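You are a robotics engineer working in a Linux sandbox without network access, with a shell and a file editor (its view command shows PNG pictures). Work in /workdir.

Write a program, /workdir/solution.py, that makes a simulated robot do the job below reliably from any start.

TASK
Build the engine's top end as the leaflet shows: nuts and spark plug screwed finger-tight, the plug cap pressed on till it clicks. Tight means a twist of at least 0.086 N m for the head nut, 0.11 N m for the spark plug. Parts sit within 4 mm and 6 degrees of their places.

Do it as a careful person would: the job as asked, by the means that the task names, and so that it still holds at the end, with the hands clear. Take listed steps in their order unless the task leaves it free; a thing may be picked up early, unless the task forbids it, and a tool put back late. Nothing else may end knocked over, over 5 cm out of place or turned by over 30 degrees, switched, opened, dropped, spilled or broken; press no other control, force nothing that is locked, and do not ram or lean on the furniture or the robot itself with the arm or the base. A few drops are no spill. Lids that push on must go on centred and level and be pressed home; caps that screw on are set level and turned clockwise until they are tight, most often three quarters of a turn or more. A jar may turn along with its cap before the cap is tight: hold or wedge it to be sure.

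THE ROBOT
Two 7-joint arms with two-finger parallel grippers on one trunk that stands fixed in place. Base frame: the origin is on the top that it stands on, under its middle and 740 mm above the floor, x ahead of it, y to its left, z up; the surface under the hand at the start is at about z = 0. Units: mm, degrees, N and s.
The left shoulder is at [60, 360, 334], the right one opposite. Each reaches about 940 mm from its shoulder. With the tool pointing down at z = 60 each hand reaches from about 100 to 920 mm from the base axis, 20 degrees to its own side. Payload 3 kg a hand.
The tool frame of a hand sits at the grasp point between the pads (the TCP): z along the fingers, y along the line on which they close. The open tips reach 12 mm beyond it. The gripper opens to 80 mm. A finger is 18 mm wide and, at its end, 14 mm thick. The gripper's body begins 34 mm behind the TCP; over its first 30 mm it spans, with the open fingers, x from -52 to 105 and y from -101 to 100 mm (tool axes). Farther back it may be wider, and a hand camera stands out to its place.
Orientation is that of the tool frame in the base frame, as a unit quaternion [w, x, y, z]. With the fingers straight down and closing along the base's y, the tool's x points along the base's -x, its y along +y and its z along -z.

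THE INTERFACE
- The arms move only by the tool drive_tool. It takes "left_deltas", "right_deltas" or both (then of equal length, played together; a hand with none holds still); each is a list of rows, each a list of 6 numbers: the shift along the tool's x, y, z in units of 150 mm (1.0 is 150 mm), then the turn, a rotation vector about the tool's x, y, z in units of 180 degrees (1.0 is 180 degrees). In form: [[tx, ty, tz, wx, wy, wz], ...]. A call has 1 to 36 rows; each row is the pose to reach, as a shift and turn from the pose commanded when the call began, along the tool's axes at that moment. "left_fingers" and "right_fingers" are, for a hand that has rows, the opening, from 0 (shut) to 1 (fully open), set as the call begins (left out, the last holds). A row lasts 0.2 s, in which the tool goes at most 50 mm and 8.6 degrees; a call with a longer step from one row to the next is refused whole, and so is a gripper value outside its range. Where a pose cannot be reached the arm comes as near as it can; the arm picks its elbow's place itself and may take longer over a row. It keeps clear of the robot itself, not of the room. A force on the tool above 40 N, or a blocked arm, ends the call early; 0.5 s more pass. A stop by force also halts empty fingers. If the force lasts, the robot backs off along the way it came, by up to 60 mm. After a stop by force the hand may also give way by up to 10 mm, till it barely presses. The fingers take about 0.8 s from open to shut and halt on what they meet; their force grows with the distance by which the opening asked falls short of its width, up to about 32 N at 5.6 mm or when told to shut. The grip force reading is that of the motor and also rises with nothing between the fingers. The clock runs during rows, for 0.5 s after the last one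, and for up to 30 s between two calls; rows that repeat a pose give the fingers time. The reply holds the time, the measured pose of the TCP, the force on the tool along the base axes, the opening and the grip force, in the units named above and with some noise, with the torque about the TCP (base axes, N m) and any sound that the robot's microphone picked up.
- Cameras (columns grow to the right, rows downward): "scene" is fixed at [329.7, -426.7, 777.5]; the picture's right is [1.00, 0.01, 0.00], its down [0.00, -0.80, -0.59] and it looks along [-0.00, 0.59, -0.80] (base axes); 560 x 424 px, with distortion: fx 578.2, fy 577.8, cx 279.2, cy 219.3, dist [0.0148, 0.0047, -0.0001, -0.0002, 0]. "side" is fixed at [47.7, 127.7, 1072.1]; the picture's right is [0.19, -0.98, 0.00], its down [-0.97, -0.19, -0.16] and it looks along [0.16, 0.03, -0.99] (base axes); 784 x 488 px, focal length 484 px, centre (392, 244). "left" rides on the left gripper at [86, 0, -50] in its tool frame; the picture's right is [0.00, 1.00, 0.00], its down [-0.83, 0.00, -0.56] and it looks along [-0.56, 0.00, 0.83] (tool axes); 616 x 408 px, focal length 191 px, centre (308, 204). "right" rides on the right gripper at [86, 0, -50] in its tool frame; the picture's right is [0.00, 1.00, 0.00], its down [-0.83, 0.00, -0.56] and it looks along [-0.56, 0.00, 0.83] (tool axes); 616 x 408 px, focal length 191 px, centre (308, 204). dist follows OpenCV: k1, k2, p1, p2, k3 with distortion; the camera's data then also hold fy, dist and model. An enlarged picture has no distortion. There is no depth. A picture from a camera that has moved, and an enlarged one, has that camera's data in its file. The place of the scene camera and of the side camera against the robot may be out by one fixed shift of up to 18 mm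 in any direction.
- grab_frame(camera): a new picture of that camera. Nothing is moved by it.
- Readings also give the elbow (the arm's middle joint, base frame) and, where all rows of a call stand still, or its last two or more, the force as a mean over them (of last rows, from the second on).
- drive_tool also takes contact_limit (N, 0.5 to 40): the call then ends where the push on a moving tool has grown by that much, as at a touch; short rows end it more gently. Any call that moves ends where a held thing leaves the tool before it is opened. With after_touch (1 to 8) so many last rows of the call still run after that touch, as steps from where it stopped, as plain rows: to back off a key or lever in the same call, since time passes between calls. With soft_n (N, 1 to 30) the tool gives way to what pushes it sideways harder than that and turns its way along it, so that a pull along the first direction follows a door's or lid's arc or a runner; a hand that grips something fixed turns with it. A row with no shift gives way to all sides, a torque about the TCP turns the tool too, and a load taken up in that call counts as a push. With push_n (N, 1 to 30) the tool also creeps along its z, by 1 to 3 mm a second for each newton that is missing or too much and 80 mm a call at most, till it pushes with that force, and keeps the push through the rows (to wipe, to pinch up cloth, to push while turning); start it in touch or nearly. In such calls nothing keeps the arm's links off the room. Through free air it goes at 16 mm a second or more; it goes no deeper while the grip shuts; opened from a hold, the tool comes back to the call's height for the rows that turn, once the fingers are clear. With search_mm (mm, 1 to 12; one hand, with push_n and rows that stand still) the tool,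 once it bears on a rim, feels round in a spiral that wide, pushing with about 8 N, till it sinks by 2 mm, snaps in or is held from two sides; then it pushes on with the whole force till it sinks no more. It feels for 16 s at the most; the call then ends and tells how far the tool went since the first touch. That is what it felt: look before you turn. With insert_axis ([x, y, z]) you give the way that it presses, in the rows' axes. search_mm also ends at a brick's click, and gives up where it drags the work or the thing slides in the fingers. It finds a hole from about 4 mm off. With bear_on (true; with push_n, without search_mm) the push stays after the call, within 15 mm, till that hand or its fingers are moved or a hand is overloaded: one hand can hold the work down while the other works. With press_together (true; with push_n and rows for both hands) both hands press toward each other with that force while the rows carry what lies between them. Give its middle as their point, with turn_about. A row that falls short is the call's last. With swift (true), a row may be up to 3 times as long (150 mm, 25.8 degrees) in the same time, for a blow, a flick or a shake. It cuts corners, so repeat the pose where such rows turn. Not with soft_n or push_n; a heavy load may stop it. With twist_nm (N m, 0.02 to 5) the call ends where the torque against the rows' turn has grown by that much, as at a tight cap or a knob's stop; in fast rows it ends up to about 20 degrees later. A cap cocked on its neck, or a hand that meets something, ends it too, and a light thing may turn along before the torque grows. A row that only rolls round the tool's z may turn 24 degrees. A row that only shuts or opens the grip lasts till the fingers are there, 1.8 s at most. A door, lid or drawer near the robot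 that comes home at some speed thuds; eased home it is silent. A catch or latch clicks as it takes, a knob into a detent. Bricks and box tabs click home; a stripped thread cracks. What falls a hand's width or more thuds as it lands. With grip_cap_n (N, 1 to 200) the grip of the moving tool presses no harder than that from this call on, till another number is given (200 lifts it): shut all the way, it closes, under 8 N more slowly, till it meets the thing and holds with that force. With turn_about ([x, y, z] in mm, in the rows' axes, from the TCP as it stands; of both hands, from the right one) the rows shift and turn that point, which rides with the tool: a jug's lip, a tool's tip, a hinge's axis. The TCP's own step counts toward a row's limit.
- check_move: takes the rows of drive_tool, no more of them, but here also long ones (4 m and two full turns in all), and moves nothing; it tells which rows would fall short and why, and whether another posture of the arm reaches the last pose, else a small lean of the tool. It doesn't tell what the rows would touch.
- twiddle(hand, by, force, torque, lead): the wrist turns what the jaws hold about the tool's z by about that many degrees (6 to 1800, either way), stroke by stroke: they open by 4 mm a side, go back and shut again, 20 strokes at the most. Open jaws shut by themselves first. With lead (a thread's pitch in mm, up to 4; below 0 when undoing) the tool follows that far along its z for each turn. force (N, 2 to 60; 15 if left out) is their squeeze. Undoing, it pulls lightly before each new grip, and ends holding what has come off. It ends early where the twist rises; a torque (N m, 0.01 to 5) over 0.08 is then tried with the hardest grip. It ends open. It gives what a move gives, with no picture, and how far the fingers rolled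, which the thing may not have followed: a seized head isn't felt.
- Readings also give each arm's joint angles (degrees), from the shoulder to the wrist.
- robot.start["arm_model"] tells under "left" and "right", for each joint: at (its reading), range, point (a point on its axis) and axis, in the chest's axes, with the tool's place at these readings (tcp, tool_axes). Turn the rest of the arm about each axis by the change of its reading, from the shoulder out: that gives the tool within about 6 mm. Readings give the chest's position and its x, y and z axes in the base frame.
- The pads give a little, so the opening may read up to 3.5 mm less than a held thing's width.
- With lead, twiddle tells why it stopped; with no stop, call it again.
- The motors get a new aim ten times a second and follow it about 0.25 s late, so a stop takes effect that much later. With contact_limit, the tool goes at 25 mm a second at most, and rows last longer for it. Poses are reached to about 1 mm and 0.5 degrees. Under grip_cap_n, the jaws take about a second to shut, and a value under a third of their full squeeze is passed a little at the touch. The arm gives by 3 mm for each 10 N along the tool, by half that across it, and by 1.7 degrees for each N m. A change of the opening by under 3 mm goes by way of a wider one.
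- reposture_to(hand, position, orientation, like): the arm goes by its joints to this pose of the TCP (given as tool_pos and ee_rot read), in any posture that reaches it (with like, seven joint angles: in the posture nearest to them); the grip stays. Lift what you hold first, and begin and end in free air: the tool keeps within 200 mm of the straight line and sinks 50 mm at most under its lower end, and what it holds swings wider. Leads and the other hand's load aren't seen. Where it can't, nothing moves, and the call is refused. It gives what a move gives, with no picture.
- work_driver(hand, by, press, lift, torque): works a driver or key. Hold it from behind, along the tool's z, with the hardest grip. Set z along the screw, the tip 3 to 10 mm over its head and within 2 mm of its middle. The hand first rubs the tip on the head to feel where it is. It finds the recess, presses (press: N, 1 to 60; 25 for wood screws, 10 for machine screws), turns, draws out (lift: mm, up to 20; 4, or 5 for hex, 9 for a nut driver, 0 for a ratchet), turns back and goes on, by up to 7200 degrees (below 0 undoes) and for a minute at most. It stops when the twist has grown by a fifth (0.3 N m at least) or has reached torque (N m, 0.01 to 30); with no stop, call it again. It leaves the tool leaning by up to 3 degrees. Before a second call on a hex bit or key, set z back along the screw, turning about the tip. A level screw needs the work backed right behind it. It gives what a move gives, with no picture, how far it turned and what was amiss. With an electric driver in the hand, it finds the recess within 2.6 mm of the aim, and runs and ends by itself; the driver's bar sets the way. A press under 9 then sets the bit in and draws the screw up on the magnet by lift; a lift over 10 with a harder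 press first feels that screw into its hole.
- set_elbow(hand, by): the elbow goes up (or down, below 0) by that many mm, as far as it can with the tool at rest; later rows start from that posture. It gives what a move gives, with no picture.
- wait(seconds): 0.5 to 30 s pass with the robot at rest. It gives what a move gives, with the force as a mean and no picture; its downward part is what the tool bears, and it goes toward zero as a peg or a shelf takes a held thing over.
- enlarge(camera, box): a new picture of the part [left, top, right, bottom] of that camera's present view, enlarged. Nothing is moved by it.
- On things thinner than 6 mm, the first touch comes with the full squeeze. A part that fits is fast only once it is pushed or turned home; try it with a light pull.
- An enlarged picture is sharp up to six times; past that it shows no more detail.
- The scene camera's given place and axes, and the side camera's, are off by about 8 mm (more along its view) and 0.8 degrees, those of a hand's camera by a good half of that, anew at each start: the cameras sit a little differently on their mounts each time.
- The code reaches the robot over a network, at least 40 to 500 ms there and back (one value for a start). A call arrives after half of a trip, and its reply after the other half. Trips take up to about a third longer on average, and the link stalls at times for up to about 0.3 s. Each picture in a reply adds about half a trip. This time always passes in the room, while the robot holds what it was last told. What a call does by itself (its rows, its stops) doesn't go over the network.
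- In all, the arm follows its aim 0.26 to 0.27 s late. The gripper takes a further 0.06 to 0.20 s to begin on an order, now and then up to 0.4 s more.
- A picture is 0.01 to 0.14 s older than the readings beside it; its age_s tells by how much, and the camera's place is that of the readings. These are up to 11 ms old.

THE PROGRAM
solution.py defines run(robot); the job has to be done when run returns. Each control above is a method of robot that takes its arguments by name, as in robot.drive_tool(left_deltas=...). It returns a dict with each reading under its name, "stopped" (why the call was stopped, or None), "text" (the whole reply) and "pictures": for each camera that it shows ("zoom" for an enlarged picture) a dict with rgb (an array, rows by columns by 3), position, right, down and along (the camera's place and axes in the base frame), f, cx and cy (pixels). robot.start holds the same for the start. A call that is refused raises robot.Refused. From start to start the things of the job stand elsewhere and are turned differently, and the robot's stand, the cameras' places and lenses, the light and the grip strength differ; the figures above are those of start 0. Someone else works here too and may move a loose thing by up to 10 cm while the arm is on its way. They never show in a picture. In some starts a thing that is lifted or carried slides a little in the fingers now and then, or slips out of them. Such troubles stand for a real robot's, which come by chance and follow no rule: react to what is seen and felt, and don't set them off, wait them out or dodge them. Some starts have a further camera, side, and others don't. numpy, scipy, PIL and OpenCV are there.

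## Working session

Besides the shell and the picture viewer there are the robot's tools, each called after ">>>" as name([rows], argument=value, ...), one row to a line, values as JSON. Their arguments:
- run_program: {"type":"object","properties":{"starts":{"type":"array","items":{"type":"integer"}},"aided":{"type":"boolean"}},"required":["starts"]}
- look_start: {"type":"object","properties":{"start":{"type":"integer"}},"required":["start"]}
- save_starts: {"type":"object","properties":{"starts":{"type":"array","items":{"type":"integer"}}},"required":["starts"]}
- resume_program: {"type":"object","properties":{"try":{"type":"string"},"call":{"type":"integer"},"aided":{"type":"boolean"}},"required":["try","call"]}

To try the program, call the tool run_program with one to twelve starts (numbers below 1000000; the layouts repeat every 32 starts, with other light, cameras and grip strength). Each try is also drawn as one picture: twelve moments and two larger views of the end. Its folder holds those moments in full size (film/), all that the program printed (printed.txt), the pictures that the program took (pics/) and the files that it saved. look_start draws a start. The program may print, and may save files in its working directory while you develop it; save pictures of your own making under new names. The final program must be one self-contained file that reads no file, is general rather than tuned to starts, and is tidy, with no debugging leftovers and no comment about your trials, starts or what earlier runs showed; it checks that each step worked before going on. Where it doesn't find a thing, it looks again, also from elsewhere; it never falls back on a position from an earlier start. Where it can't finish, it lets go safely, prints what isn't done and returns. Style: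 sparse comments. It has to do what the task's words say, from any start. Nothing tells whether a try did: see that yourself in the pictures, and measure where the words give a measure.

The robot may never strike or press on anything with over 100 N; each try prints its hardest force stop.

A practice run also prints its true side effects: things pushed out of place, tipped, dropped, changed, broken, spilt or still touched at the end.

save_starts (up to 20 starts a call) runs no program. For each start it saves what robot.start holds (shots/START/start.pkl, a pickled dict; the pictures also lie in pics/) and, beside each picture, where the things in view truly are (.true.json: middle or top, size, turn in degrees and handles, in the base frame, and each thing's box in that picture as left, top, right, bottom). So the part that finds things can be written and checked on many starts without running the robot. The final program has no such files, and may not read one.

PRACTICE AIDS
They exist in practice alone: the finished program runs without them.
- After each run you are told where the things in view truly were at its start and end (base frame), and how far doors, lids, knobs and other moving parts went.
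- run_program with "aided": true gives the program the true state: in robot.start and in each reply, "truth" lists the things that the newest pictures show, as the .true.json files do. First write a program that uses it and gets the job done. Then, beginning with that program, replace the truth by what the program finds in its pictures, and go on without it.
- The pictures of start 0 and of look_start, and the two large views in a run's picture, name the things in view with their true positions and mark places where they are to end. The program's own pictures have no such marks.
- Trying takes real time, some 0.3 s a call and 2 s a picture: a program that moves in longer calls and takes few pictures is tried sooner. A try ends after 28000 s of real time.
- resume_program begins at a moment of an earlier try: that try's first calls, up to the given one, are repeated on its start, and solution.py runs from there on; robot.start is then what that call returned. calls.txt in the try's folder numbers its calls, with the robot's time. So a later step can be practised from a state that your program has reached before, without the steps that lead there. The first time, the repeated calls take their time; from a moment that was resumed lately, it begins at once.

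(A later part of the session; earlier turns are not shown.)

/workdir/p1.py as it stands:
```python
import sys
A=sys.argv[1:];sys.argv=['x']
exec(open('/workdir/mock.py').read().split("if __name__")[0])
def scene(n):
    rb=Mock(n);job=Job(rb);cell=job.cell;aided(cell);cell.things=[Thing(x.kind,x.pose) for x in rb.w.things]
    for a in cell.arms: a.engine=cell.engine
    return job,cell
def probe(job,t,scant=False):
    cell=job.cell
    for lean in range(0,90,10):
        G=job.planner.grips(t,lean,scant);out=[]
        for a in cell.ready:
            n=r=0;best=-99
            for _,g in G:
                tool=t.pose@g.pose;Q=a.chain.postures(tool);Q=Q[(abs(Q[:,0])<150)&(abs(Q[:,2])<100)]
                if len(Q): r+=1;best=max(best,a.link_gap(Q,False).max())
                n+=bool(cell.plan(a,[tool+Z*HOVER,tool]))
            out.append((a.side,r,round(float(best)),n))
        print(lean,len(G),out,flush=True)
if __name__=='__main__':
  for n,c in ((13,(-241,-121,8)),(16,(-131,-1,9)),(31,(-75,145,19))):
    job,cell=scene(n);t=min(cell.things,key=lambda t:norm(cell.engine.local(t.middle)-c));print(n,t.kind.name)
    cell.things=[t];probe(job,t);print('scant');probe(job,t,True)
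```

```bash
cd /workdir; ls; cat q7.py; cmp solution.py final_043.py && echo same; wc -l solution.py
```

```text
S0.pkl
S1.pkl
__pycache__
an.py
an2.py
bench.py
build.py
c1.py
c2.py
c3.py
c4.py
c5.py
c6.py
collect.py
crops.pkl
d2.py
da.log
db.log
dbg.py
dd.py
dev.py
drop.py
e.py
e1.py
e10.py
e11.py
e2.py
e3.py
e4.py
e5.py
e6.py
e7.py
e8.py
e9.py
ed.py
f2.py
fin.py
final.py
final_041.py
final_043.py
g1.py
g2.py
h1.py
h2.py
h3.py
h4.py
h5.py
lib0.py
lint.py
m
m0.txt
m1.txt
ma.log
mem.py
memlog.txt
mk.py
mock.py
mont.py
nn.py
o0.txt
o1.txt
p1.py
p2.py
p3.py
pics
probe.py
q1.py
q2.py
q3.py
q4.py
q5.py
q6.py
q7.py
q7a.txt
q7b.txt
q8.py
q9.py
qa.txt
qb.txt
runs
seq.py
sh.py
shots
solution.py
src
src_023
src_024
src_026
src_027
src_030
src_031
src_035
src_038
src_039
src_041
src_043
start0
t.py
t10.py
t11.py
t12.py
t13.py
t14.py
t15.py
t16.py
t17.py
t18.py
t2.py
t3.py
t4.py
t5.py
t6.py
t7.py
t8.py
t9.py
t_kin.py
ta.log
tb.log
tn.py
top.py
truth.py
v
v1.py
v2.py
v3.py
v4.py
x1.py
from p1 import *
import time
job,cell=scene(11)
t=min([t for t in cell.things if t.kind.name=='dowel'],key=lambda t:norm(t.middle-(199,272,0)))
def sl(p): return round((p@Pose(R=DOWN)).tilt)
print('shut_in',job.shut_in(t),cell.engine.local(t.middle))
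for built in (0,1):
  if built:
    cell.things=[x for x in cell.things if x.kind.name!='reed valve'];s=LEAFLET_STEPS[0]
    cell.fixed[s.kind.name]=Thing(s.kind,cell.engine@s.pose(s.rest)).solids()
  for i in (1,2):
    seat=LEAFLET_STEPS[i]
    goals = [(0, [cell.engine @ seat.pose(z, yaw) for z in (seat.entry + 8, seat.stop)]) for yaw in seat.yaws]
    c=job.planner.choose(t,goals,100);print(built,i,c and (c[0].side,sl(t.pose@c[1].pose),c[1].pose.p),flush=True)
probe(job,t)
same
2166 solution.py
```

```bash
cd /workdir; cat p1.py; cat src/80_*; ls -d tries/043* 2>/dev/null | head
```

```text
import sys
A=sys.argv[1:];sys.argv=['x']
exec(open('/workdir/mock.py').read().split("if __name__")[0])
def scene(n):
    rb=Mock(n);job=Job(rb);cell=job.cell;aided(cell);cell.things=[Thing(x.kind,x.pose) for x in rb.w.things]
    for a in cell.arms: a.engine=cell.engine
    return job,cell
def probe(job,t,scant=False):
    cell=job.cell
    for lean in range(0,90,10):
        G=job.planner.grips(t,lean,scant);out=[]
        for a in cell.ready:
            n=r=0;best=-99
            for _,g in G:
                tool=t.pose@g.pose;Q=a.chain.postures(tool);Q=Q[(abs(Q[:,0])<150)&(abs(Q[:,2])<100)]
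                if len(Q): r+=1;best=max(best,a.link_gap(Q,False).max())
                n+=bool(cell.plan(a,[tool+Z*HOVER,tool]))
            out.append((a.side,r,round(float(best)),n))
        print(lean,len(G),out,flush=True)
if __name__=='__main__':
  for n,c in ((13,(-241,-121,8)),(16,(-131,-1,9)),(31,(-75,145,19))):
    job,cell=scene(n);t=min(cell.things,key=lambda t:norm(cell.engine.local(t.middle)-c));print(n,t.kind.name)
    cell.things=[t];probe(job,t);print('scant');probe(job,t,True)
HOVER = 70.0
ANY, SQUARE = range(0, 360, 30), range(0, 360, 90)


class Grip:
    """A way to hold a thing: the tool's pose in the thing's frame, and the width between the fingers."""

    def __init__(self, pose, width, opening):
        self.pose, self.width, self.opening = pose, width, opening


class Planner:
    """Chooses the arm and the grip with which a thing is taken and put elsewhere."""

    def __init__(self, cell):
        self.cell = cell
        self.barred = []

    def allowed(self, arm, tool):
        return not any(arm is other and norm(tool.p - pose.p) < 25 and norm(rotvec(tool.R.T @ pose.R)) < 25 for other, pose in self.barred)

    def round_about(self, thing):
        room = self.cell.solids((thing, "bench")) + [s for arm in self.cell.arms for s in arm.base]
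        return [s for s in room if s.distance(thing.middle) < 350]

    @staticmethod
    def hand_room(room, way, opening):
        tips = gap(room, np.array([p.at(finger_skin(opening)) for p in way]), most=20).min() + 1
        return min(tips, gap(room, np.array([p.at(HAND_SKIN) for p in way]), most=20).min()) if tips > 0 else tips

    def grips(self, thing, lean, scant):
        """The grips of this lean, either way, that leave the hand room, each with a penalty, best first."""
        kind, found = thing.kind, []
        room = self.round_about(thing)
        lowest = min(1.5, thing.pose.at(kind.corners)[:, 2].max() - 3)
        for hold in kind.scant_holds if scant else kind.holds:
            if lean > hold.most_lean or hold.roll and thing.pose.tilt < 60:
                continue
            for yaw, signed in itertools.product(hold.yaws, {lean, -lean}):
                tool = thing.pose @ hold.tool(yaw, signed)
                slant = (tool @ Pose(R=DOWN)).tilt
                if slant > 82 or abs(tool.R[2, 1]) > 0.1 + 0.4 * (lean == 0):
                    continue
                for opening in (min(80, hold.width + 14), hold.width + 7):
                    raised = max(0, max(lowest, 0) - tool.at(finger_skin(opening))[:, 2].min())
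                    tool += Z * raised
                    hull, skin = tool.at(HAND_HULL), tool.local(thing.pose.at(kind.skin))
                    missed = raised and skin[abs(skin[:, 0]) < 9, 2].min(initial=99) > 11
                    if missed or hull[:, 2].min() < 4 or gap(room, hull, most=5) < 2 or gap(HAND, skin, most=5) < 1:
                        break
                    clear = self.hand_room(room, [tool + Z * h for h in (0, 15, 40, HOVER)], opening)
                    if clear > 2:
                        penalty = hold.penalty + 1.5 * lean + slant + 300 / clear - 15 + 30 * (opening < hold.width + 10)
                        found.append((penalty, Grip(thing.pose.inv @ tool, hold.width, opening)))
                        break
        return sorted(found, key=lambda f: f[0])

    def placing(self, arm, thing, grip, goals, memo):
        """The best of some goals, each a penalty and a thing's poses from first to last, for a grip: (cost, goal) or None."""
        best = None
        shell = np.vstack([HAND_SKIN, finger_skin(min(80, grip.width + 8))])
        for penalty, goal in goals:
            if best and penalty + 60 > best[0]:
                break
            tools = [p @ grip.pose for p in goal]
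            key = (arm.side, *(tools[-1].p / 3).round(), *(tools[-1].R * 8).round().ravel())
            if key not in memo:
                way = [tools[0].toward(tools[-1], k) for k in (0, 0.5, 0.8, 1)]
                clear = arm.hand_gap(way, shell, (thing, "bench"), False).min()
                free = clear > 0.5 and tools[-1].at(HAND_HULL)[:, 2].min() > 4 and tools[-1].at(shell)[:, 2].min() > -1
                plan = free and self.cell.plan(arm, tools, grip.pose.local(thing.kind.skin))
                memo[key] = plan and plan[0] + 4 * max(0, 10 - clear)
            if memo[key] and (best is None or memo[key] + penalty < best[0]):
                best = memo[key] + penalty, goal
        return best

    def choose(self, thing, goals, most_lean=180, arms=None, scant=False):
        """The best (arm, grip, goal) for taking a thing to one of some goals, or None."""
        options, memo = [], {}
        for lean in range(0, most_lean + 1, 5 if scant else 10):
            for penalty, grip in self.grips(thing, lean, scant):
                if options and (penalty > min(o[1] for o in options) + 25 or len(options) > 15):
                    break
                tool = thing.pose @ grip.pose
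                for arm in arms or self.cell.ready:
                    taking = self.allowed(arm, tool) and self.cell.plan(arm, [tool + Z * HOVER, tool])
                    placing = taking and self.placing(arm, thing, grip, goals, memo)
                    if placing:
                        options.append((penalty + taking[0] + placing[0], penalty, arm, grip, placing[1]))
            if options and min(o[1] for o in options) < 3.5 * lean + 50:
                break
        return min(options, key=lambda o: o[0])[2:] if options else None

    def clearings(self, thing, rest=Pose()):
        """Goals that set a thing down on the emptiest places of the bench."""
        cell = self.cell
        spots = cell.engine.at(grid((-240, 160), (-380, 330), 20))
        room = cell.solids(("bench", thing)) + [s for arm in cell.arms for s in arm.base]
        tall = [s for s in room if s.distance(s.pose.p * vec(1, 1, 0) + 65 * Z) < 25 or s.pose.p[2] > 65]
        if thing.kind.top > 40:
            tall += [post(5, 0, 70, *other.middle[:2]) for other in cell.things if other is not thing]
        clear = gap(room, spots[:, None] + 10 * Z, most=150) - thing.kind.size / 2
        far = norm(spots - thing.middle, axis=1)
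        cost = 3 * np.maximum(45 - clear, 0) + 150 - gap(tall, spots[:, None] + 50 * Z, most=150) + 0.05 * far
        cost[(clear < 15) | (far < 40)] = np.inf
        goals = []
        while len(goals) < 60 and np.isfinite(cost.min()):
            spot, penalty = spots[cost.argmin()], cost.min()
            goals += [(penalty, [upright(spot + Z * h, yaw) @ rest for h in (40, 0)]) for yaw in ANY]
            cost[norm(spots - spot, axis=1) < 110] = np.inf
        return goals

    def removal(self, thing, onward=None, scant=False):
        """How to stand a thing on a free place or else to lay it there, so that it can go on to one of the `onward` goals."""
        kind, tilt = thing.kind, thing.pose.tilt
        if not self.liftable(thing, scant=scant):
            return None
        rest = kind.laid(turn(Y, 90)) if tilt > 135 else Pose()
        choice = (tilt < 60 or kind.size > 30) and self.choose(thing, self.clearings(thing, rest), scant=scant)
        if not choice and 60 < tilt <= 135:
            places = (place for place in self.clearings(thing, kind.laid(thing.pose.R))
                      if not onward or self.choose(Thing(kind, place[1][-1]), onward, 100))
            choice = self.choose(thing, list(itertools.islice(places, 24)), scant=scant)
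        return choice

    def liftable(self, thing, slant=80, scant=False):
        return bool(self.choose(thing, [(0, [thing.pose + Z * HOVER] * 2)], int(thing.pose.tilt + slant), scant=scant))

    def blockers(self, thing):
        """The loose things that keep the hands from a thing."""
        cell = self.cell
        others = sorted((t for t in cell.things if t is not thing), key=lambda t: norm(t.middle - thing.middle))
        near = [t for t in others if norm(t.middle - thing.middle) < 250]

        def free_without(gone):
            with cell.supposing([t for t in cell.things if t not in gone]):
                return self.liftable(thing) or self.liftable(thing, scant=True)

        if not free_without(near):
            return []
        for other in near[::-1]:
            if free_without([t for t in near if t is not other]):
                near.remove(other)
        return near

    def dragging(self, thing):
        """How to draw a thing, with the fingertips on top of it, to where it can be gripped: (arm, tool, shift) or None."""
        cell, room = self.cell, self.round_about(thing)
        skin = thing.pose.at(thing.kind.skin)
        top = np.r_[thing.middle[:2], skin[:, 2].max() + 12]
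        for length, bearing in itertools.product((35, 60, 85, 110), ANY):
            shift = turn(Z, bearing) @ X * length
            if gap(room, skin + Z + np.linspace(0.15, 1, 7)[:, None, None] * shift).min() < min(5, gap(room, skin + Z)):
                continue
            with cell.supposing([t for t in cell.things if t is not thing]):
                if not self.liftable(Thing(thing.kind, thing.pose + 0.8 * shift), 20):
                    continue
            for lean, yaw, arm in itertools.product((0, 15, -15, 30, -30), range(0, 360, 15), cell.ready):
                tool = hand_pose(top, yaw, lean)
                way = [tool + Z * HOVER, tool, tool + shift / 2, tool + shift, tool + shift + Z * HOVER]
                if self.allowed(arm, tool) and self.hand_room(room, way, 0) > 6 and cell.plan(arm, way):
                    return arm, tool, shift
        return None

    def pressing(self, gasket):
        """How to bear on a seated gasket's rim, past the studs, with both fingertips: (arm, tool) or None."""
        room = self.round_about(gasket)
        for yaws, (lean, back) in itertools.product(((0,), (90, 270, 180)), ((60, 13), (70, 7), (50, 20), (40, 27))):
            for yaw, flip, arm in itertools.product(yaws, (0, 180), self.cell.ready):
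                tool = gasket.pose @ upright((0, 0, 0), yaw) @ hand_pose((-back, 0, 0), 0, -lean) @ upright((0, 0, 0), flip)
                tool += Z * (gasket.pose.p[2] + gasket.kind.top - tool.at(finger_skin(0))[:, 2].min())
                way = [tool + Z * h for h in (HOVER, 40, 20, 0)]
                if self.allowed(arm, tool) and self.hand_room(room, way, 70) > 2 and self.cell.plan(arm, way[::3]):
                    return arm, tool
        return None
```

```bash
cd /workdir; cat src/90_*; cat src/95_*
```

```text
PATIENCE = 1600.0


class Seat:
    """Where a part goes on the engine, with the heights of its foot as it enters, as the hand stops, and at rest."""

    def __init__(self, name, place, yaws, entry, stop, rest, push=4.0, pitch=0.0, torque=0.0):
        self.kind, self.place, self.yaws = KINDS[name], place, yaws
        self.entry, self.stop, self.rest = entry, stop, rest
        self.push, self.pitch, self.torque = push, pitch, torque
        self.clicks, self.hangs, self.perches = name == "plug cap", name == "base gasket", name == "nut"
        self.slides = stop > rest and not pitch and not self.clicks
        self.slack = min(5.0, 0.38 * (entry - stop))

    def pose(self, height, yaw=None):
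        return upright((*self.place, height), self.yaws[0] if yaw is None else yaw)


LEAFLET_STEPS = [
    Seat("reed valve", (0, POCKET_Y), (90, 270), POCKET_TOP, 54, 54),
    *[Seat("dowel", stud, ANY, STUD_TOP, 159, 93, 3.5) for stud in STUDS[::2]],
    Seat("base gasket", (0, 0), SQUARE, STUD_TOP, 166, DECK, 2.5),
    Seat("barrel", (0, 0), (-90,), STUD_TOP, 101.5, 101.5, 6),
    Seat("head gasket", (0, 0), SQUARE, STUD_TOP, 172, 167.5, 2.5),
    Seat("head", (0, 0), (90, 270), STUD_TOP, 169, 169, 5),
    *[Seat("nut", stud, ANY, STUD_TOP, 199, 193, pitch=1.0, torque=0.11) for stud in STUDS],
    Seat("spark plug", (0, 0), ANY, 193, 186.6, 180.6, pitch=1.25, torque=0.14),
    Seat("plug cap", (0, 0), ANY, 253, 216.6, 215.6)]


class Job:
    def __init__(self, robot):
        self.cell = Cell(robot)
        self.finder, self.planner = Finder(self.cell), Planner(self.cell)
        self.hands = Hands(self.cell, self.finder, self.planner)
        self.built = []

    @property
    def turner(self):
        """The arm that turns the threads: the one farther off, whose elbow has room for the strokes."""
        return max(self.cell.ready, key=lambda arm: norm(arm.shoulder - self.cell.engine.p))

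    def own(self, arm, pose):
        """A pose on the engine as this arm measured it."""
        return arm.engine @ self.cell.engine.inv @ pose

    def shut_in(self, thing):
        """Whether the engine will have grown over a loose part by the time that it is needed."""
        cell, steps = self.cell, LEAFLET_STEPS[len(self.built):]
        before = steps[:max(k for k, seat in enumerate(steps) if seat.kind is thing.kind)]
        if not before or norm((thing.middle - cell.engine.p)[:2]) > 260:
            return False
        with cell.supposing([thing], [s.within(cell.engine @ seat.pose(seat.rest)) for seat in before for s in seat.kind.solids]):
            return not self.planner.liftable(thing, 40)

    def think_ahead(self, seat):
        """Before a bulky part goes on, moves away the loose parts that it would shut in."""
        stuck = []
        for _ in range(10 if seat.kind.name in ("reed valve", "barrel") else 0):
            thing = next((t for t in self.cell.things if t not in stuck and self.shut_in(t)), None)
            if thing is None:
                break
            if not self.hands.relocate(thing):
                stuck.append(thing)

    def fetch(self, seat):
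        """Gets a part for a seat into a hand, by way of a better place if need be: (arm, goal)."""
        cell, kind = self.cell, seat.kind
        goals = [(0, [cell.engine @ seat.pose(z, yaw) for z in (seat.entry + 8, seat.stop)]) for yaw in seat.yaws]
        ways = [(0, [self.turner]), (100, None)] if seat.pitch else [(45, None), (100, None)]
        for _ in range(12):
            if not any(thing.kind is kind for thing in cell.things):
                self.finder.search(kind)
            things = [thing for thing in cell.things if thing.kind is kind]
            if not things:
                raise Failed(f"the {kind.name} was not found")
            for (lean, arms), thing in itertools.product(ways, things):
                choice = self.planner.choose(thing, goals, lean, arms)
                if choice:
                    arm, grip, goal = choice
                    if self.hands.take(arm, thing, grip):
                        return arm, goal
                    break
            else:
                if not any(self.hands.relocate(thing, goals) for thing in things):
                    self.planner.barred.clear()
                    self.finder.missed += things
                    cell.things = [thing for thing in cell.things if thing not in things]
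                    cell.lost += [(kind, thing.middle) for thing in things]
                    raise Failed(f"no hand gets at the {kind.name}")
        raise Failed(f"the {kind.name} could not be picked up")

    def host(self, arm, seat):
        """The shape that shows best where a seat is, its pose as this arm takes it, and its name."""
        name = {"spark plug": "head", "plug cap": "spark plug", "nut": "head"}.get(seat.kind.name)
        for thing in self.built:
            if thing.kind.name == name:
                return thing.kind.shape, self.own(arm, thing.pose), name
        return ENGINE, arm.engine, "engine"

    def line_up(self, arm, seat, goal):
        """Sets the held part just over its seat, by one view that shows both."""
        view = self.hands.measure(arm)
        shape, pose, name = self.host(arm, seat)
        view = self.cell.screened(view, (name,)).behind([s.within(arm.carried) for s in seat.kind.solids])
        shift = register(view, shape, pose, doubt=0.5)[0]
        log("host", shift, pose.p - arm.engine.p)
        note(view, {"engine": "ENGINE"}.get(name, name), pose + shift)
        sight = goal.p - view.pose.p
        goal += shift - sight * shift[2] / sight[2]
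        if name != "engine" and not any(seat.place):
            goal += (pose.p - arm.engine.p) * LEVEL
        arm.move((goal - 3 * Z) @ arm.held.inv)

    def start_thread(self, arm):
        """Gives a nut its first sixth of a turn before the fingers open, and tells whether the thread has taken."""
        turned = arm.aim @ upright((0, 0, 0.2), 60)
        path = arm.follow(arm.q, [arm.pose, turned]) if arm.coaxial else None
        if path is not None and arm.link_gap(path).min() > 5:
            arm.move(turned)
        return self.hands.resists(arm)

    def bring(self, seat):
        """Fetches a part and feeds it into its seat; gives the arm that holds it."""
        self.think_ahead(seat)
        arm, goal = self.fetch(seat)
        goal = [self.own(arm, pose) for pose in goal]
        self.cell.go(arm, [pose @ arm.held.inv for pose in goal])
        arm.weigh()
        for firm in (1, 1, 1.5, 2):
            if arm.carried.p[2] > arm.engine.p[2] + seat.entry - 7:
                arm.shift(Z * (goal[0].p[2] - arm.carried.p[2]), 5)
                self.line_up(arm, seat, goal[0])
            else:
                arm.shift(5 * Z, 2)
                self.hands.measure(arm)
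                arm.move(nudged(arm.aim, wrap(goal[0].yaw - arm.carried.yaw) * vec(0, 0, 0, 0, 0, 1), arm.carried.p))
            fed = self.hands.feed(arm, seat, seat.stop, firm * seat.push)
            if fed and seat.perches:
                fed = self.start_thread(arm) or firm > 1
            if fed or seat.pitch and self.hands.resists(arm):
                return arm
        raise Failed(f"the {seat.kind.name} does not go in")

    def regrip(self, seat, thing):
        """Takes hold of a part that is on its seat but not home, and feeds it farther; gives the arm."""
        hands, height = self.hands, self.cell.engine.local(thing.pose.p)[2]
        stop = min(seat.stop, height - 5.5) if seat.slides else seat.stop
        goals = [(0, [thing.pose + 3 * Z, thing.pose + min(0, stop - height) * Z])]
        choice = seat.pitch and self.planner.choose(thing, goals, 0, [self.turner])
        choice = choice or self.planner.choose(thing, goals, 0 if seat.pitch else 80)
        if not choice:
            raise Failed(f"no hand gets at the {seat.kind.name} on its seat")
        arm, grip, _ = choice
        log("regrip", seat.kind.name, arm.side, grip.pose.p, height)
        thing = Thing(thing.kind, self.own(arm, thing.pose))
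        if not (hands.hover(arm, thing.pose @ grip.pose, grip.opening) and hands.descend(arm, thing.pose @ grip.pose)):
            raise Failed(f"the hand did not get to the {seat.kind.name} on its seat")
        arm.weigh()
        hands.seize(arm, thing, grip)
        if height > stop + 1.5 and not hands.feed(arm, seat, stop, 1.5 * seat.push):
            raise Failed(f"the {seat.kind.name} goes no farther")
        return arm

    def smooth_down(self, seat, thing):
        """Presses a gasket that hangs on the dowels down over them, wiping it to and fro; gives the arm."""
        hands, flat = self.hands, Thing(seat.kind, self.cell.engine @ seat.pose(seat.rest))
        choice = self.planner.pressing(flat)
        if not choice:
            self.planner.barred.clear()
            raise Failed(f"no hand gets at the {seat.kind.name} on its seat")
        arm, tool = choice
        self.planner.barred.append(choice)
        log("smooth", arm.side, tool.R[:, 2], thing.pose.p[2])
        held, tool = tool.inv @ flat.pose, self.own(arm, tool)
        if not (hands.hover(arm, tool, 70) and hands.descend(arm, tool + Z * max(12, thing.pose.p[2] - seat.rest + 4))):
            raise Failed(f"the hand did not get to the {seat.kind.name} on its seat")
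        arm.grip(56.5)
        arm.weigh()
        arm.thing, arm.held, arm.width = flat, held, 0.0
        hands.feed(arm, seat, seat.rest + 1 - seat.slack, 5)
        arm.shift(3 * Z)
        return arm

    def screw(self, arm, seat):
        """Turns the held part down till it is tight; False if this hand is not placed for that."""
        if not arm.coaxial:
            return False
        foot, arm.thing = arm.held.p, None
        for _ in range(7):
            following = arm.engine.local(arm.pose.at(foot))[2] > seat.rest - 1
            reply = self.cell.call("twiddle", hand=arm.side, by=1500, lead=seat.pitch if following else 0.1, torque=seat.torque, force=15)
            arm.aim, why = arm.pose, reply["stopped"] or ""
            log("twiddle", reply["fingers rolled"], why, arm.engine.local(arm.pose.at(foot)), arm.force, arm.q, arm.link_gap(arm.q[None]))
            if "twist" in why:
                return True
            if why:
                break
        arm.grip(arm.width + 9)
        return False

    def press(self, arm):
        """Presses the held cap on till it clicks, or is found to be fast already."""
        for _ in range(14):
            reply = arm.shift(-1.5 * Z, hold=1)
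            log("press", arm.force, arm.engine.local(arm.carried.p), reply.get("heard"))
            if reply.get("heard"):
                return True
            if arm.force[2] > 28:
                break
        return self.hands.resists(arm)

    def withdraw(self, arm, seat):
        if arm.thing:
            self.hands.let_go(arm)
        arm.shift(Z * max(10, max(STUD_TOP, seat.stop + seat.kind.top) + 32 - arm.pose.p[2]))

    def inspect(self, seat):
        """The part as it sits on its seat, or None if it does not show there from any of three sides."""
        cell, kind, rims = self.cell, seat.kind, []
        sides = [cell.engine.yaw + a for a in (-25, 25) if seat.hangs]  # from there the piston hides the dowels
        top = cell.engine.at((*seat.place, seat.rest + kind.top))
        heights = np.arange(seat.rest - 1, min(seat.entry + 2, seat.rest + (40 if seat.slides else 70)))
        for _ in range(3 if seat.slides else 2):
            arm, whole = cell.close_view(top, kind.size + 80, 45, sides, ("engine",) * int(kind.size > 60))
            if arm is None:
                break
            shape, pose, name = self.host(arm, seat)
            frame = arm.engine + register(cell.screened(whole, (name,)), shape, pose, doubt=0.5)[0]
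            view = cell.screened(whole, ("engine",)).behind([s.grown(-0.3).within(arm.engine) for s in CASE[1:4]])
            poses = [frame @ seat.pose(h) for h in heights]
            if kind.name == "dowel":
                rims.append(rim_scores(view, poses))
                scores = np.maximum(rims[-1], sum(rims) / np.sqrt(len(rims)))
            elif seat.hangs:
                scores = sheet_scores(view.behind([s.within(arm.engine) for s in CASE[7:11]]), poses)
            elif seat.slides:
                scores = np.array([2.0 * tinted(GASKET_FACE, 0.15, 1, 6)(view, pose, kind.shape) for pose in poses])
            else:
                poses, scores = edge_scores(kind, view, poses)
            pose = poses[scores.argmax()]
            log("inspect", kind.name, frame.p - arm.engine.p, frame.local(pose.p) - seat.pose(seat.rest).p, scores.max(), scores[:12])
            note(view, kind.name, pose)
            if scores.max() > 1:
                high = frame.local(pose.p)[2] - seat.rest
                if high < (1.5 if seat.pitch else 3.5):
                    pose -= high * Z
                if not seat.slides and kind.period:
                    start = pose
                    pose = nudged(start, adjust(kind.shape, [view], lambda x, _: nudged(start, x), (1, 1, 0.02, 0.02, 0.02, 3), (1, 0.5, 0.25)))
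                    log("  sits", frame.local(pose.p) - seat.pose(seat.rest).p, wrap(pose.yaw - frame.yaw, 90))
                return Thing(kind, cell.engine @ frame.inv @ pose)
        return None

    def free_hand(self, arm, seat):
        """Leaves a held part on its seat if it has entered it, else puts it down on the bench."""
        cell = self.cell
        cell.call("wait", seconds=1)
        foot = arm.engine.local(arm.carried.p)
        if arm.opening < 0.5 * arm.width:
            cell.lost.append((arm.thing.kind, arm.carried.p))
            arm.thing = None
            arm.grip(arm.width + 6)
        elif arm.thing.kind is seat.kind and norm(foot[:2] - seat.place) < 4 and seat.rest - 5 < foot[2] < seat.entry - 3:
            self.withdraw(arm, seat)
        else:
            cell.rise(arm)
            choice = self.planner.placing(arm, arm.thing, Grip(arm.held.inv, arm.width, 80), self.planner.clearings(arm.thing), {})
            self.hands.set_down(arm, choice[1] if choice else [arm.thing.pose + Z * h for h in (40, 0)])

    def recover(self, seat):
        for arm, _ in itertools.product(self.cell.arms, range(3)):
            if arm.thing:
                with contextlib.suppress(Failed):
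                    self.free_hand(arm, seat)
        if any(arm.thing for arm in self.cell.arms):
            raise Failed("a part could not be put down")

    def attempt(self, seat, thing):
        """Brings a part to its seat, or on from where it sticks there; True if all felt right to the end."""
        try:
            arm = (self.smooth_down if seat.hangs else self.regrip)(seat, thing) if thing else self.bring(seat)
            if seat.pitch:
                fast = bool(thing or arm is self.turner) and self.screw(arm, seat)
            else:
                fast = not seat.clicks or self.press(arm)
            self.withdraw(arm, seat)
            return fast
        except Failed as trouble:
            log("TROUBLE", trouble)
            self.recover(seat)
            return False

    def mount(self, seat):
        """Does one step of the leaflet, going on from wherever a mishap leaves the part."""
        cell, finder, kind = self.cell, self.finder, seat.kind
        seated = Thing(kind, cell.engine @ seat.pose(seat.rest))
        thing, retries, unseen, began = None, 0, 0, cell.state["time_s"]
        for count in range(9):
            retries += bool(thing)
            fast = self.attempt(seat, thing)
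            lost, cell.lost = cell.lost, []
            if count % 3 == 2:
                finder.missed.clear()
            thing = self.inspect(seat) if finder.missing(kind) > 0 else None
            if thing and thing.pose.p[2] < seated.pose.p[2] + 1 and (fast or not (seat.pitch or seat.clicks)):
                return thing
            if thing and seat.slides and (retries > 3 or kind.name == "head gasket"):
                return seated
            for other, place in lost + [(kind, seated.middle)] * (not any(k is kind for k, _ in lost)):
                if finder.missing(other) > 0 and not (thing and other is kind):
                    finder.search(other, place)
            if fast and not thing and finder.missing(kind) > 0:
                return seated  # felt to go home, and it lies nowhere else
            unseen += not (thing or any(other.kind is kind for other in cell.things))
            if unseen == 3:
                raise Failed(f"the {kind.name} was not found")
            if cell.state["time_s"] > began + PATIENCE:
                break
        raise Failed(f"the {kind.name} could not be fitted")

    def build(self):
        cell = self.cell
        for seat in LEAFLET_STEPS[len(self.built):]:
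            thing = self.mount(seat)
            self.built.append(thing)
            cell.wanted.remove(seat.kind.name)
            cell.fixed[seat.kind.name] = cell.fixed.get(seat.kind.name, []) + thing.solids()

    def finish(self):
        """Lets go of whatever is held, on what is below it, and lifts the hands clear."""
        for arm in self.cell.arms:
            with contextlib.suppress(Failed):
                if arm.thing:
                    arm.weigh()
                    self.hands.lower(arm, -5, 3)
                    self.hands.let_go(arm)
            arm.thing = None
            with contextlib.suppress(Failed):
                self.cell.rise(arm)


def run(robot):
    job = Job(robot)
    try:
        prepare(job.cell)
        job.finder.find_leaflet()
        job.finder.survey()
        job.build()
    except Exception as trouble:
        print(f"Stopped: {trouble}.")
    finally:
        job.finish()
    left = [seat.kind.name for seat in LEAFLET_STEPS[len(job.built):]]
    print(f"Not done: {', '.join(left)}." if left else "The top end is built.")
```

```bash
cd /workdir; ls src; ls runs | tail -14; cat runs/043_start715/printed.txt | tail -30; cat q7a.txt q7b.txt | tail -30
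```

```text
10_geom.py
20_kin.py
30_room.py
40_arm.py
50_shape.py
55_parts.py
60_view.py
70_cell.py
75_find.py
80_grip.py
85_hands.py
90_job.py
95_run.py
041_start303
041_start306
041_start308
041_start317
041_start318
041_start320
042_start308
042_start320
043_start1579
043_start2743
043_start338
043_start340
043_start352
043_start715
Stopped: the dowel was not found.
Not done: dowel, base gasket, barrel, head gasket, head, nut, nut, nut, nut, spark plug, plug cap.
0 [(False, 0.2), (False, 0.3), (True, 9.7), (False, 22.6)]
60 [(False, 0.1), (False, 0.2), (True, 10.0), (False, 2.0)]
120 [(False, 0.1), (False, 0.2), (False, 0.9), (False, 6.4)]
180 [(False, 0.1), (False, 0.2), (True, 9.7), (False, 14.0)]
240 [(False, 0.1), (False, 0.2), (True, 8.7), (False, 2.0)]
300 [(False, 0.1), (False, 0.2), (False, 1.0), (False, 5.6)]
30 [(False, 0.1), (False, 0.2), (False, 1.1), (False, 4.2)]
90 [(False, 0.1), (False, 0.2), (False, 1.3), (False, 3.8)]
150 [(False, 0.1), (False, 0.2), (True, 9.0), (False, 9.8)]
210 [(False, 0.1), (False, 0.2), (False, 1.1), (False, 8.4)]
270 [(False, 0.1), (False, 0.2), (False, 1.0), (False, 5.6)]
330 [(True, 0.3), (True, 8.7), (True, 10.3), (False, 15.0)]
```

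```bash
cd /workdir; cat src/85_*; grep -n "def plan" -A48 src/70_cell.py
```

```text
SIDE_STIFFNESS, DOWN_STIFFNESS, TWIST_GIVE = 6.6, 3.0, 1.7
LEVEL = vec(1, 1, 0)
WIPE = [(r * turn(Z, 327 * r) @ X, 0.8 * r * np.sin(k / 2)) for k, r in enumerate(np.sqrt(0.3 * np.arange(1, 32)))]


class Hands:
    """What the hands do with one thing: take it, feed it in, put it down or draw it aside."""

    def __init__(self, cell, finder, planner):
        self.cell, self.finder, self.planner = cell, finder, planner

    def hover(self, arm, tool, opening):
        """Brings the hand over a pose; False, and that pose is not chosen again, if it does not get there."""
        arm.grip(opening)
        try:
            self.cell.go(arm, [tool + Z * HOVER, tool])
            return True
        except Failed as trouble:
            log(trouble)
            self.planner.barred.append((arm, tool))
            return False

    def descend(self, arm, tool):
        arm.move(tool + Z * 40)
        arm.move(tool, 5, contact_limit=6)
        if norm(arm.pose.p - tool.p) < 3:
            return True
        log("blocked", arm.pose.p - tool.p, arm.force)
        self.planner.barred.append((arm, tool))
        arm.move(tool + Z * HOVER)
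        return False

    def touch(self, arm, push, depth):
        """Lowers the empty hand by small steps till it bears with `push`; False if it meets nothing within `depth`."""
        arm.weigh()
        for _ in range(int(depth / 0.7)):
            if arm.force[2] > push:
                return True
            arm.shift(-0.7 * Z)
        return False

    def seize(self, arm, thing, grip):
        if arm.pose.at(finger_skin(arm.opening))[:, 2].min() > thing.pose.at(thing.kind.corners)[:, 2].max() - 2:
            self.touch(arm, 2, 4)
        arm.grip(0)
        held = arm.pose.inv @ thing.pose
        log("gripped", arm.opening, arm.force, held.p)
        if abs(arm.opening - grip.width) > 4.5:
            self.planner.barred.append((arm, arm.pose))
            arm.grip(grip.opening)
            arm.shift(Z * HOVER)
            self.cell.lost.append((thing.kind, thing.middle))
            self.finder.missed.append(thing)
            raise Failed(f"the {thing.kind.name} was not gripped")
        arm.thing, arm.held, arm.width = thing, held + Y * (grip.pose.inv.p - held.p)[1], arm.opening

    def check_place(self, arm, thing, views, reach):
        """Looks whether a thing still lies as was planned for; if not, backs off and finds it again."""
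        kind, planned = thing.kind, thing.pose
        views.insert(0, self.cell.look(arm, thing.middle, 1.1 * kind.size + 20))
        there = self.finder.confirm(thing, views, reach)
        moved = norm(thing.pose.at(kind.skin) - planned.at(kind.skin), axis=1).max()
        if there and moved < 4 + kind.size / 50:
            return True
        log("moved", there, moved)
        if not reach:
            arm.shift(Z * HOVER)
        if not there:
            self.cell.things.remove(thing)
            self.finder.search(kind, thing.middle, [self.cell.look(arm)])
        return False

    def take(self, arm, thing, grip):
        """Picks a thing up. False if it turns out to lie otherwise than was planned for."""
        views = []
        log("take", thing.kind.name, arm.side, (thing.pose @ grip.pose @ Pose(R=DOWN)).tilt, grip.pose.p, grip.opening, self.cell.engine.local(thing.pose.p), thing.pose.tilt)
        if not (self.hover(arm, thing.pose @ grip.pose, grip.opening) and self.check_place(arm, thing, views, 8)
                and self.descend(arm, thing.pose @ grip.pose) and self.check_place(arm, thing, views, 0)):
            return False
        arm.move(thing.pose @ grip.pose, 10)
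        self.cell.things.remove(thing)
        self.seize(arm, thing, grip)
        arm.shift(Z * 45, 10)
        return True

    def measure(self, arm):
        """Finds how the held thing sits in the fingers, and gives the view of it."""
        kind, tool, held = arm.thing.kind, arm.pose, arm.held
        whole = self.cell.look(arm, (tool @ held).p + Z * (kind.top / 2 - 8), kind.size + 40)
        view = self.cell.screened(whole)
        spread = (1, 0.5, 1, 2, 3, 3 if kind.period else 0.05)

        def fitted(start):
            x = adjust(kind.shape, [view], lambda x, _: tool @ nudged(start, x, np.zeros(3)), spread, (1.5, 0.8, 0.4, 0.25, 0.2))
            pose = nudged(start, x, np.zeros(3))
            return match(kind.shape, [view], [tool @ pose], 0.3)[0] / kind.usual, pose

        fit, arm.held = fitted(held)
        log("in hand", arm.held.p - held.p, rotvec(arm.held.R @ held.R.T), fit, arm.opening)
        if fit < SURE:
            sag = -tool.R[2]
            slid, pose = max((fitted(nudged(held, np.r_[drop * sag, 0, swing, 0], np.zeros(3)))
                              for drop in (0, 3, 6) for swing in (0, -7, 7, -14, 14)), key=lambda f: f[0])
            log("  slid?", pose.p - held.p, rotvec(pose.R @ held.R.T), slid)
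            if slid > fit + 0.15:
                arm.held = pose
        note(view, kind.name, tool @ arm.held)
        return whole

    def lower(self, arm, floor, push):
        """Lowers the held thing, giving way to the sides, till its foot is at the height `floor` or it bears with `push`."""
        calm = 0
        for _ in range(150):
            foot, force = arm.carried.p, arm.force
            if force[2] > push or foot[2] < floor + 0.4:
                break
            twist = arm.read("ft_torque")[2] - np.cross(foot - arm.pose.p, force)[2] / 1000
            side = force * LEVEL / SIDE_STIFFNESS * (norm(force[:2]) > 1.5)
            calm = 0 if force[2] > 1.8 else min(calm, 5) if side.any() else calm + 1
            far = calm > 7 and foot[2] - floor > 3
            down = min(foot[2] - floor, 8 * (calm - 7), 30) if far else np.clip((push + 1 - force[2]) / DOWN_STIFFNESS, 0.5, 1.2)
            step = np.r_[side - down * Z, 0, 0, TWIST_GIVE * twist * (abs(twist) > 0.08)]
            stopped = arm.move(nudged(arm.aim, step, foot), 1.5, **{"contact_limit": push + 1} if far else {})["stopped"]
            if stopped:
                calm = 0
            trace(arm, "lower", down, stopped)

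    def resists(self, arm):
        """Whether the held thing stays where it is under a light pull."""
        start, height = arm.aim, arm.pose.p[2]
        arm.shift(Z * (arm.force[2] + 3) / DOWN_STIFFNESS)
        for _ in range(3):
            if arm.force[2] < -2.5 or arm.pose.p[2] > height + 2:
                break
            arm.shift(0.7 * Z)
        held = arm.force[2] < -2.5
        log("pull", held, arm.force, arm.pose.p[2] - height)
        arm.move(start)
        return held

    def wipe(self, arm, goal, push):
        """Takes the held thing, as it bears on something, a short step toward a pose.

        It slides there; but a slim, tall thing would swing in the fingers, so that hops.
        """
        kind, now, aimed = arm.thing.kind, arm.carried, arm.aim @ arm.held
        hops = kind.top > 40 and kind.size < 100
        miss = (goal.p - now.p) * LEVEL
        step = (now.p - aimed.p) * LEVEL + miss * min(1, (2.5 if hops else 1.2) / (norm(miss) + 1e-6))
        spin = wrap(now.yaw - aimed.yaw) + np.clip(wrap(goal.yaw - now.yaw), -0.7, 0.7)
        there = nudged(arm.aim, np.r_[step + Z * (arm.force[2] - push - 1) / DOWN_STIFFNESS, 0, 0, spin * (kind.period > 60)], aimed.p)
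        up = Z * (arm.force[2] / DOWN_STIFFNESS + 1.2)
        arm.drive([arm.row(pose) for pose in [arm.aim + up, arm.aim + up, there + up, there + up] * int(hops) + [there]])

    def feed(self, arm, seat, stop, push):
        """Feeds the held thing down till its foot is at the height `stop`, wiping round where it catches; False if it fails."""
        line, bottom = (arm.aim @ arm.held).p, arm.engine.p[2] + stop
        caught, anchor, ways = np.inf, None, []
        for count in range(130):
            self.lower(arm, bottom - (0 if seat.slides else 3), push)
            now = arm.carried
            short, astray = now.p[2] - bottom, norm((now.p - line)[:2])
            if astray > 5.5 or seat.pitch and short < -2.5:
                log("astray", short, now.p - line)
                return False
            if short < seat.slack or seat.pitch and short < 1.8 and count % 3 == 0 and self.resists(arm):
                log("fed", count, short, (now.p - line) @ turn(Z, arm.pose.yaw), arm.force)
                return True
            if now.p[2] < caught - 1.5:
                log("caught", count, short, (now.p - line) @ turn(Z, arm.pose.yaw), arm.force)
                caught, anchor, ways = now.p[2], arm.aim @ arm.held, list(WIPE)
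            if not ways:
                break
            shift, spin = ways.pop(0)
            self.wipe(arm, Pose(anchor.p + shift, turn(Z, spin) @ anchor.R), push)
            trace(arm, "wipe", 0, None)
        log("not fed", short)
        return False

    def let_go(self, arm):
        thing = arm.thing
        thing.pose, arm.thing = arm.carried, None
        arm.grip(arm.opening + (8 if thing.kind.size < 80 else 14))
        return thing

    def set_down(self, arm, goal):
        self.cell.go(arm, [pose @ arm.held.inv for pose in goal])
        self.measure(arm)
        arm.move((goal[-1] + Z * 6) @ arm.held.inv, 10)
        arm.weigh()
        self.lower(arm, goal[-1].p[2] - 5, 2.5)
        log("set down", arm.engine.local(arm.carried.p), arm.force)
        thing = self.let_go(arm)
        thing.pose = goal[-1] + (thing.pose.p - goal[-1].p) * LEVEL
        self.cell.things.append(thing)
        arm.shift(Z * HOVER)

    def drag(self, arm, thing, tool, shift):
        """Draws a thing along the bench with the shut fingers pressing on its top."""
        planned = thing.pose.p
        log("drag", thing.kind.name, arm.side, (tool @ Pose(R=DOWN)).tilt, self.cell.engine.local(planned), shift)
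        if not (self.hover(arm, tool, 30) and self.check_place(arm, thing, [], 8)):
            return
        tool += thing.pose.p - planned
        arm.grip(0)
        if not self.descend(arm, tool + 4 * Z):
            return
        if self.touch(arm, 10, 12):
            start = arm.pose.p
            arm.shift(shift, 4, contact_limit=25)
            log("dragged", arm.pose.p - start, arm.force)
            thing.pose += (arm.pose.p - start) * LEVEL
        arm.shift(Z * HOVER, 10)
        arm.grip(40)
        self.check_place(arm, thing, [], 20)

    def relocate(self, thing, onward=None, depth=0):
        """Does one thing toward getting a part into the open: moves it, or what is in the way. False if nothing can be done."""
        planner = self.planner
        choice = planner.removal(thing, onward)
        if not choice and depth < 2 and any(self.relocate(other, None, depth + 1) for other in planner.blockers(thing)):
            return True
        choice = choice or planner.removal(thing, onward, scant=True)
        if choice:
            arm, grip, goal = choice
            if self.take(arm, thing, grip):
                self.set_down(arm, goal)
            return True
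        way = planner.dragging(thing)
        if way:
            self.drag(way[0], thing, *way[1:])
        return bool(way)


124:    def plan(self, arm, poses, load=np.zeros((0, 3))):
125-        """How to come to the first pose from above, so as to go on straight through the others: (cost, posture) or None."""
126-        shell = np.vstack([HAND_HULL, load])
127-        first = poses[0]
128-        for height in [*np.arange(SAFE_Z - first.p[2], 10, -45), 0]:
129-            above = [first + Z * h for h in np.arange(height, 0, -20)]
130-            if above and arm.hand_gap(above, shell, with_other=False).min() < 6:
131-                continue
132-            found = arm.posture(above[:1] + poses, with_other=False)
133-            if found:
134-                return found[1] + 0.1 * (SAFE_Z - first.p[2] - height), found[0]
135-            if arm.posture(poses, with_other=False) is None:
136-                return None
137-        return None
138-
139-    def go(self, arm, poses):
140-        """Brings the hand to the first of some poses that it is then to pass."""
141-        path = arm.follow(arm.q, [arm.pose] + poses) if norm(arm.pose.p - poses[0].p) < 130 else None
142-        if path is not None and norm(rotvec(arm.pose.R.T @ poses[0].R)) < 100:
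143-            between = [arm.pose.toward(poses[0], k) for k in np.linspace(0.1, 0.9, 9)]
144-            shell = np.vstack([HAND_SKIN, finger_skin(arm.opening, 10), arm.load])
145-            if arm.link_gap(path, False).min() > 14 and arm.hand_gap(between, shell, with_other=False).min() > 6:
146-                self.make_way(arm, path[::2])
147-                return arm.reach(poses[0])
148-        plan = self.plan(arm, poses, arm.load)
149-        if plan is None:
150-            raise Failed(f"the {arm.side} arm does not reach {poses[0].p.round()}")
151-        path = arm.follow(plan[1], arm.chain.tool(plan[1]) + poses)
152-        self.rise(arm)
153-        self.make_way(arm, np.vstack([np.linspace(arm.q, plan[1], 6), plan[1] if path is None else path[::2]]))
154-        arm.travel(plan[1])
155-        arm.reach(poses[0], 12)
156-
157-    def go_look(self, arm, target, bearings, skip=()):
158-        """Goes to the best of some (azimuth, elevation, distance, cost) from which a target is in sight, if there is one."""
159-        choices = []
160-        shell = np.vstack([HAND_HULL, finger_skin(arm.opening, 30)])
161-        around = target + 9 * np.vstack([np.eye(3), -np.eye(3)[:2]])
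162-        for azimuth, elevation, distance, cost in sorted(bearings, key=lambda b: b[3]):
163-            if len(choices) > 24:
164-                break
165-            for lean in (0, 15, 30):
166-                pose = view_pose(target, azimuth, elevation, distance, lean)
167-                off = elevation - 55.8 - lean
168-                if abs(off + 2) > 34 or arm.hand_gap([pose], shell, with_other=False)[0] < 25:
169-                    continue
170-                found = arm.posture([pose], with_other=False, need=20)
171-                if found:
172-                    choices.append((found[1] + cost + 0.9 * abs(off - 10), len(choices), pose))
```

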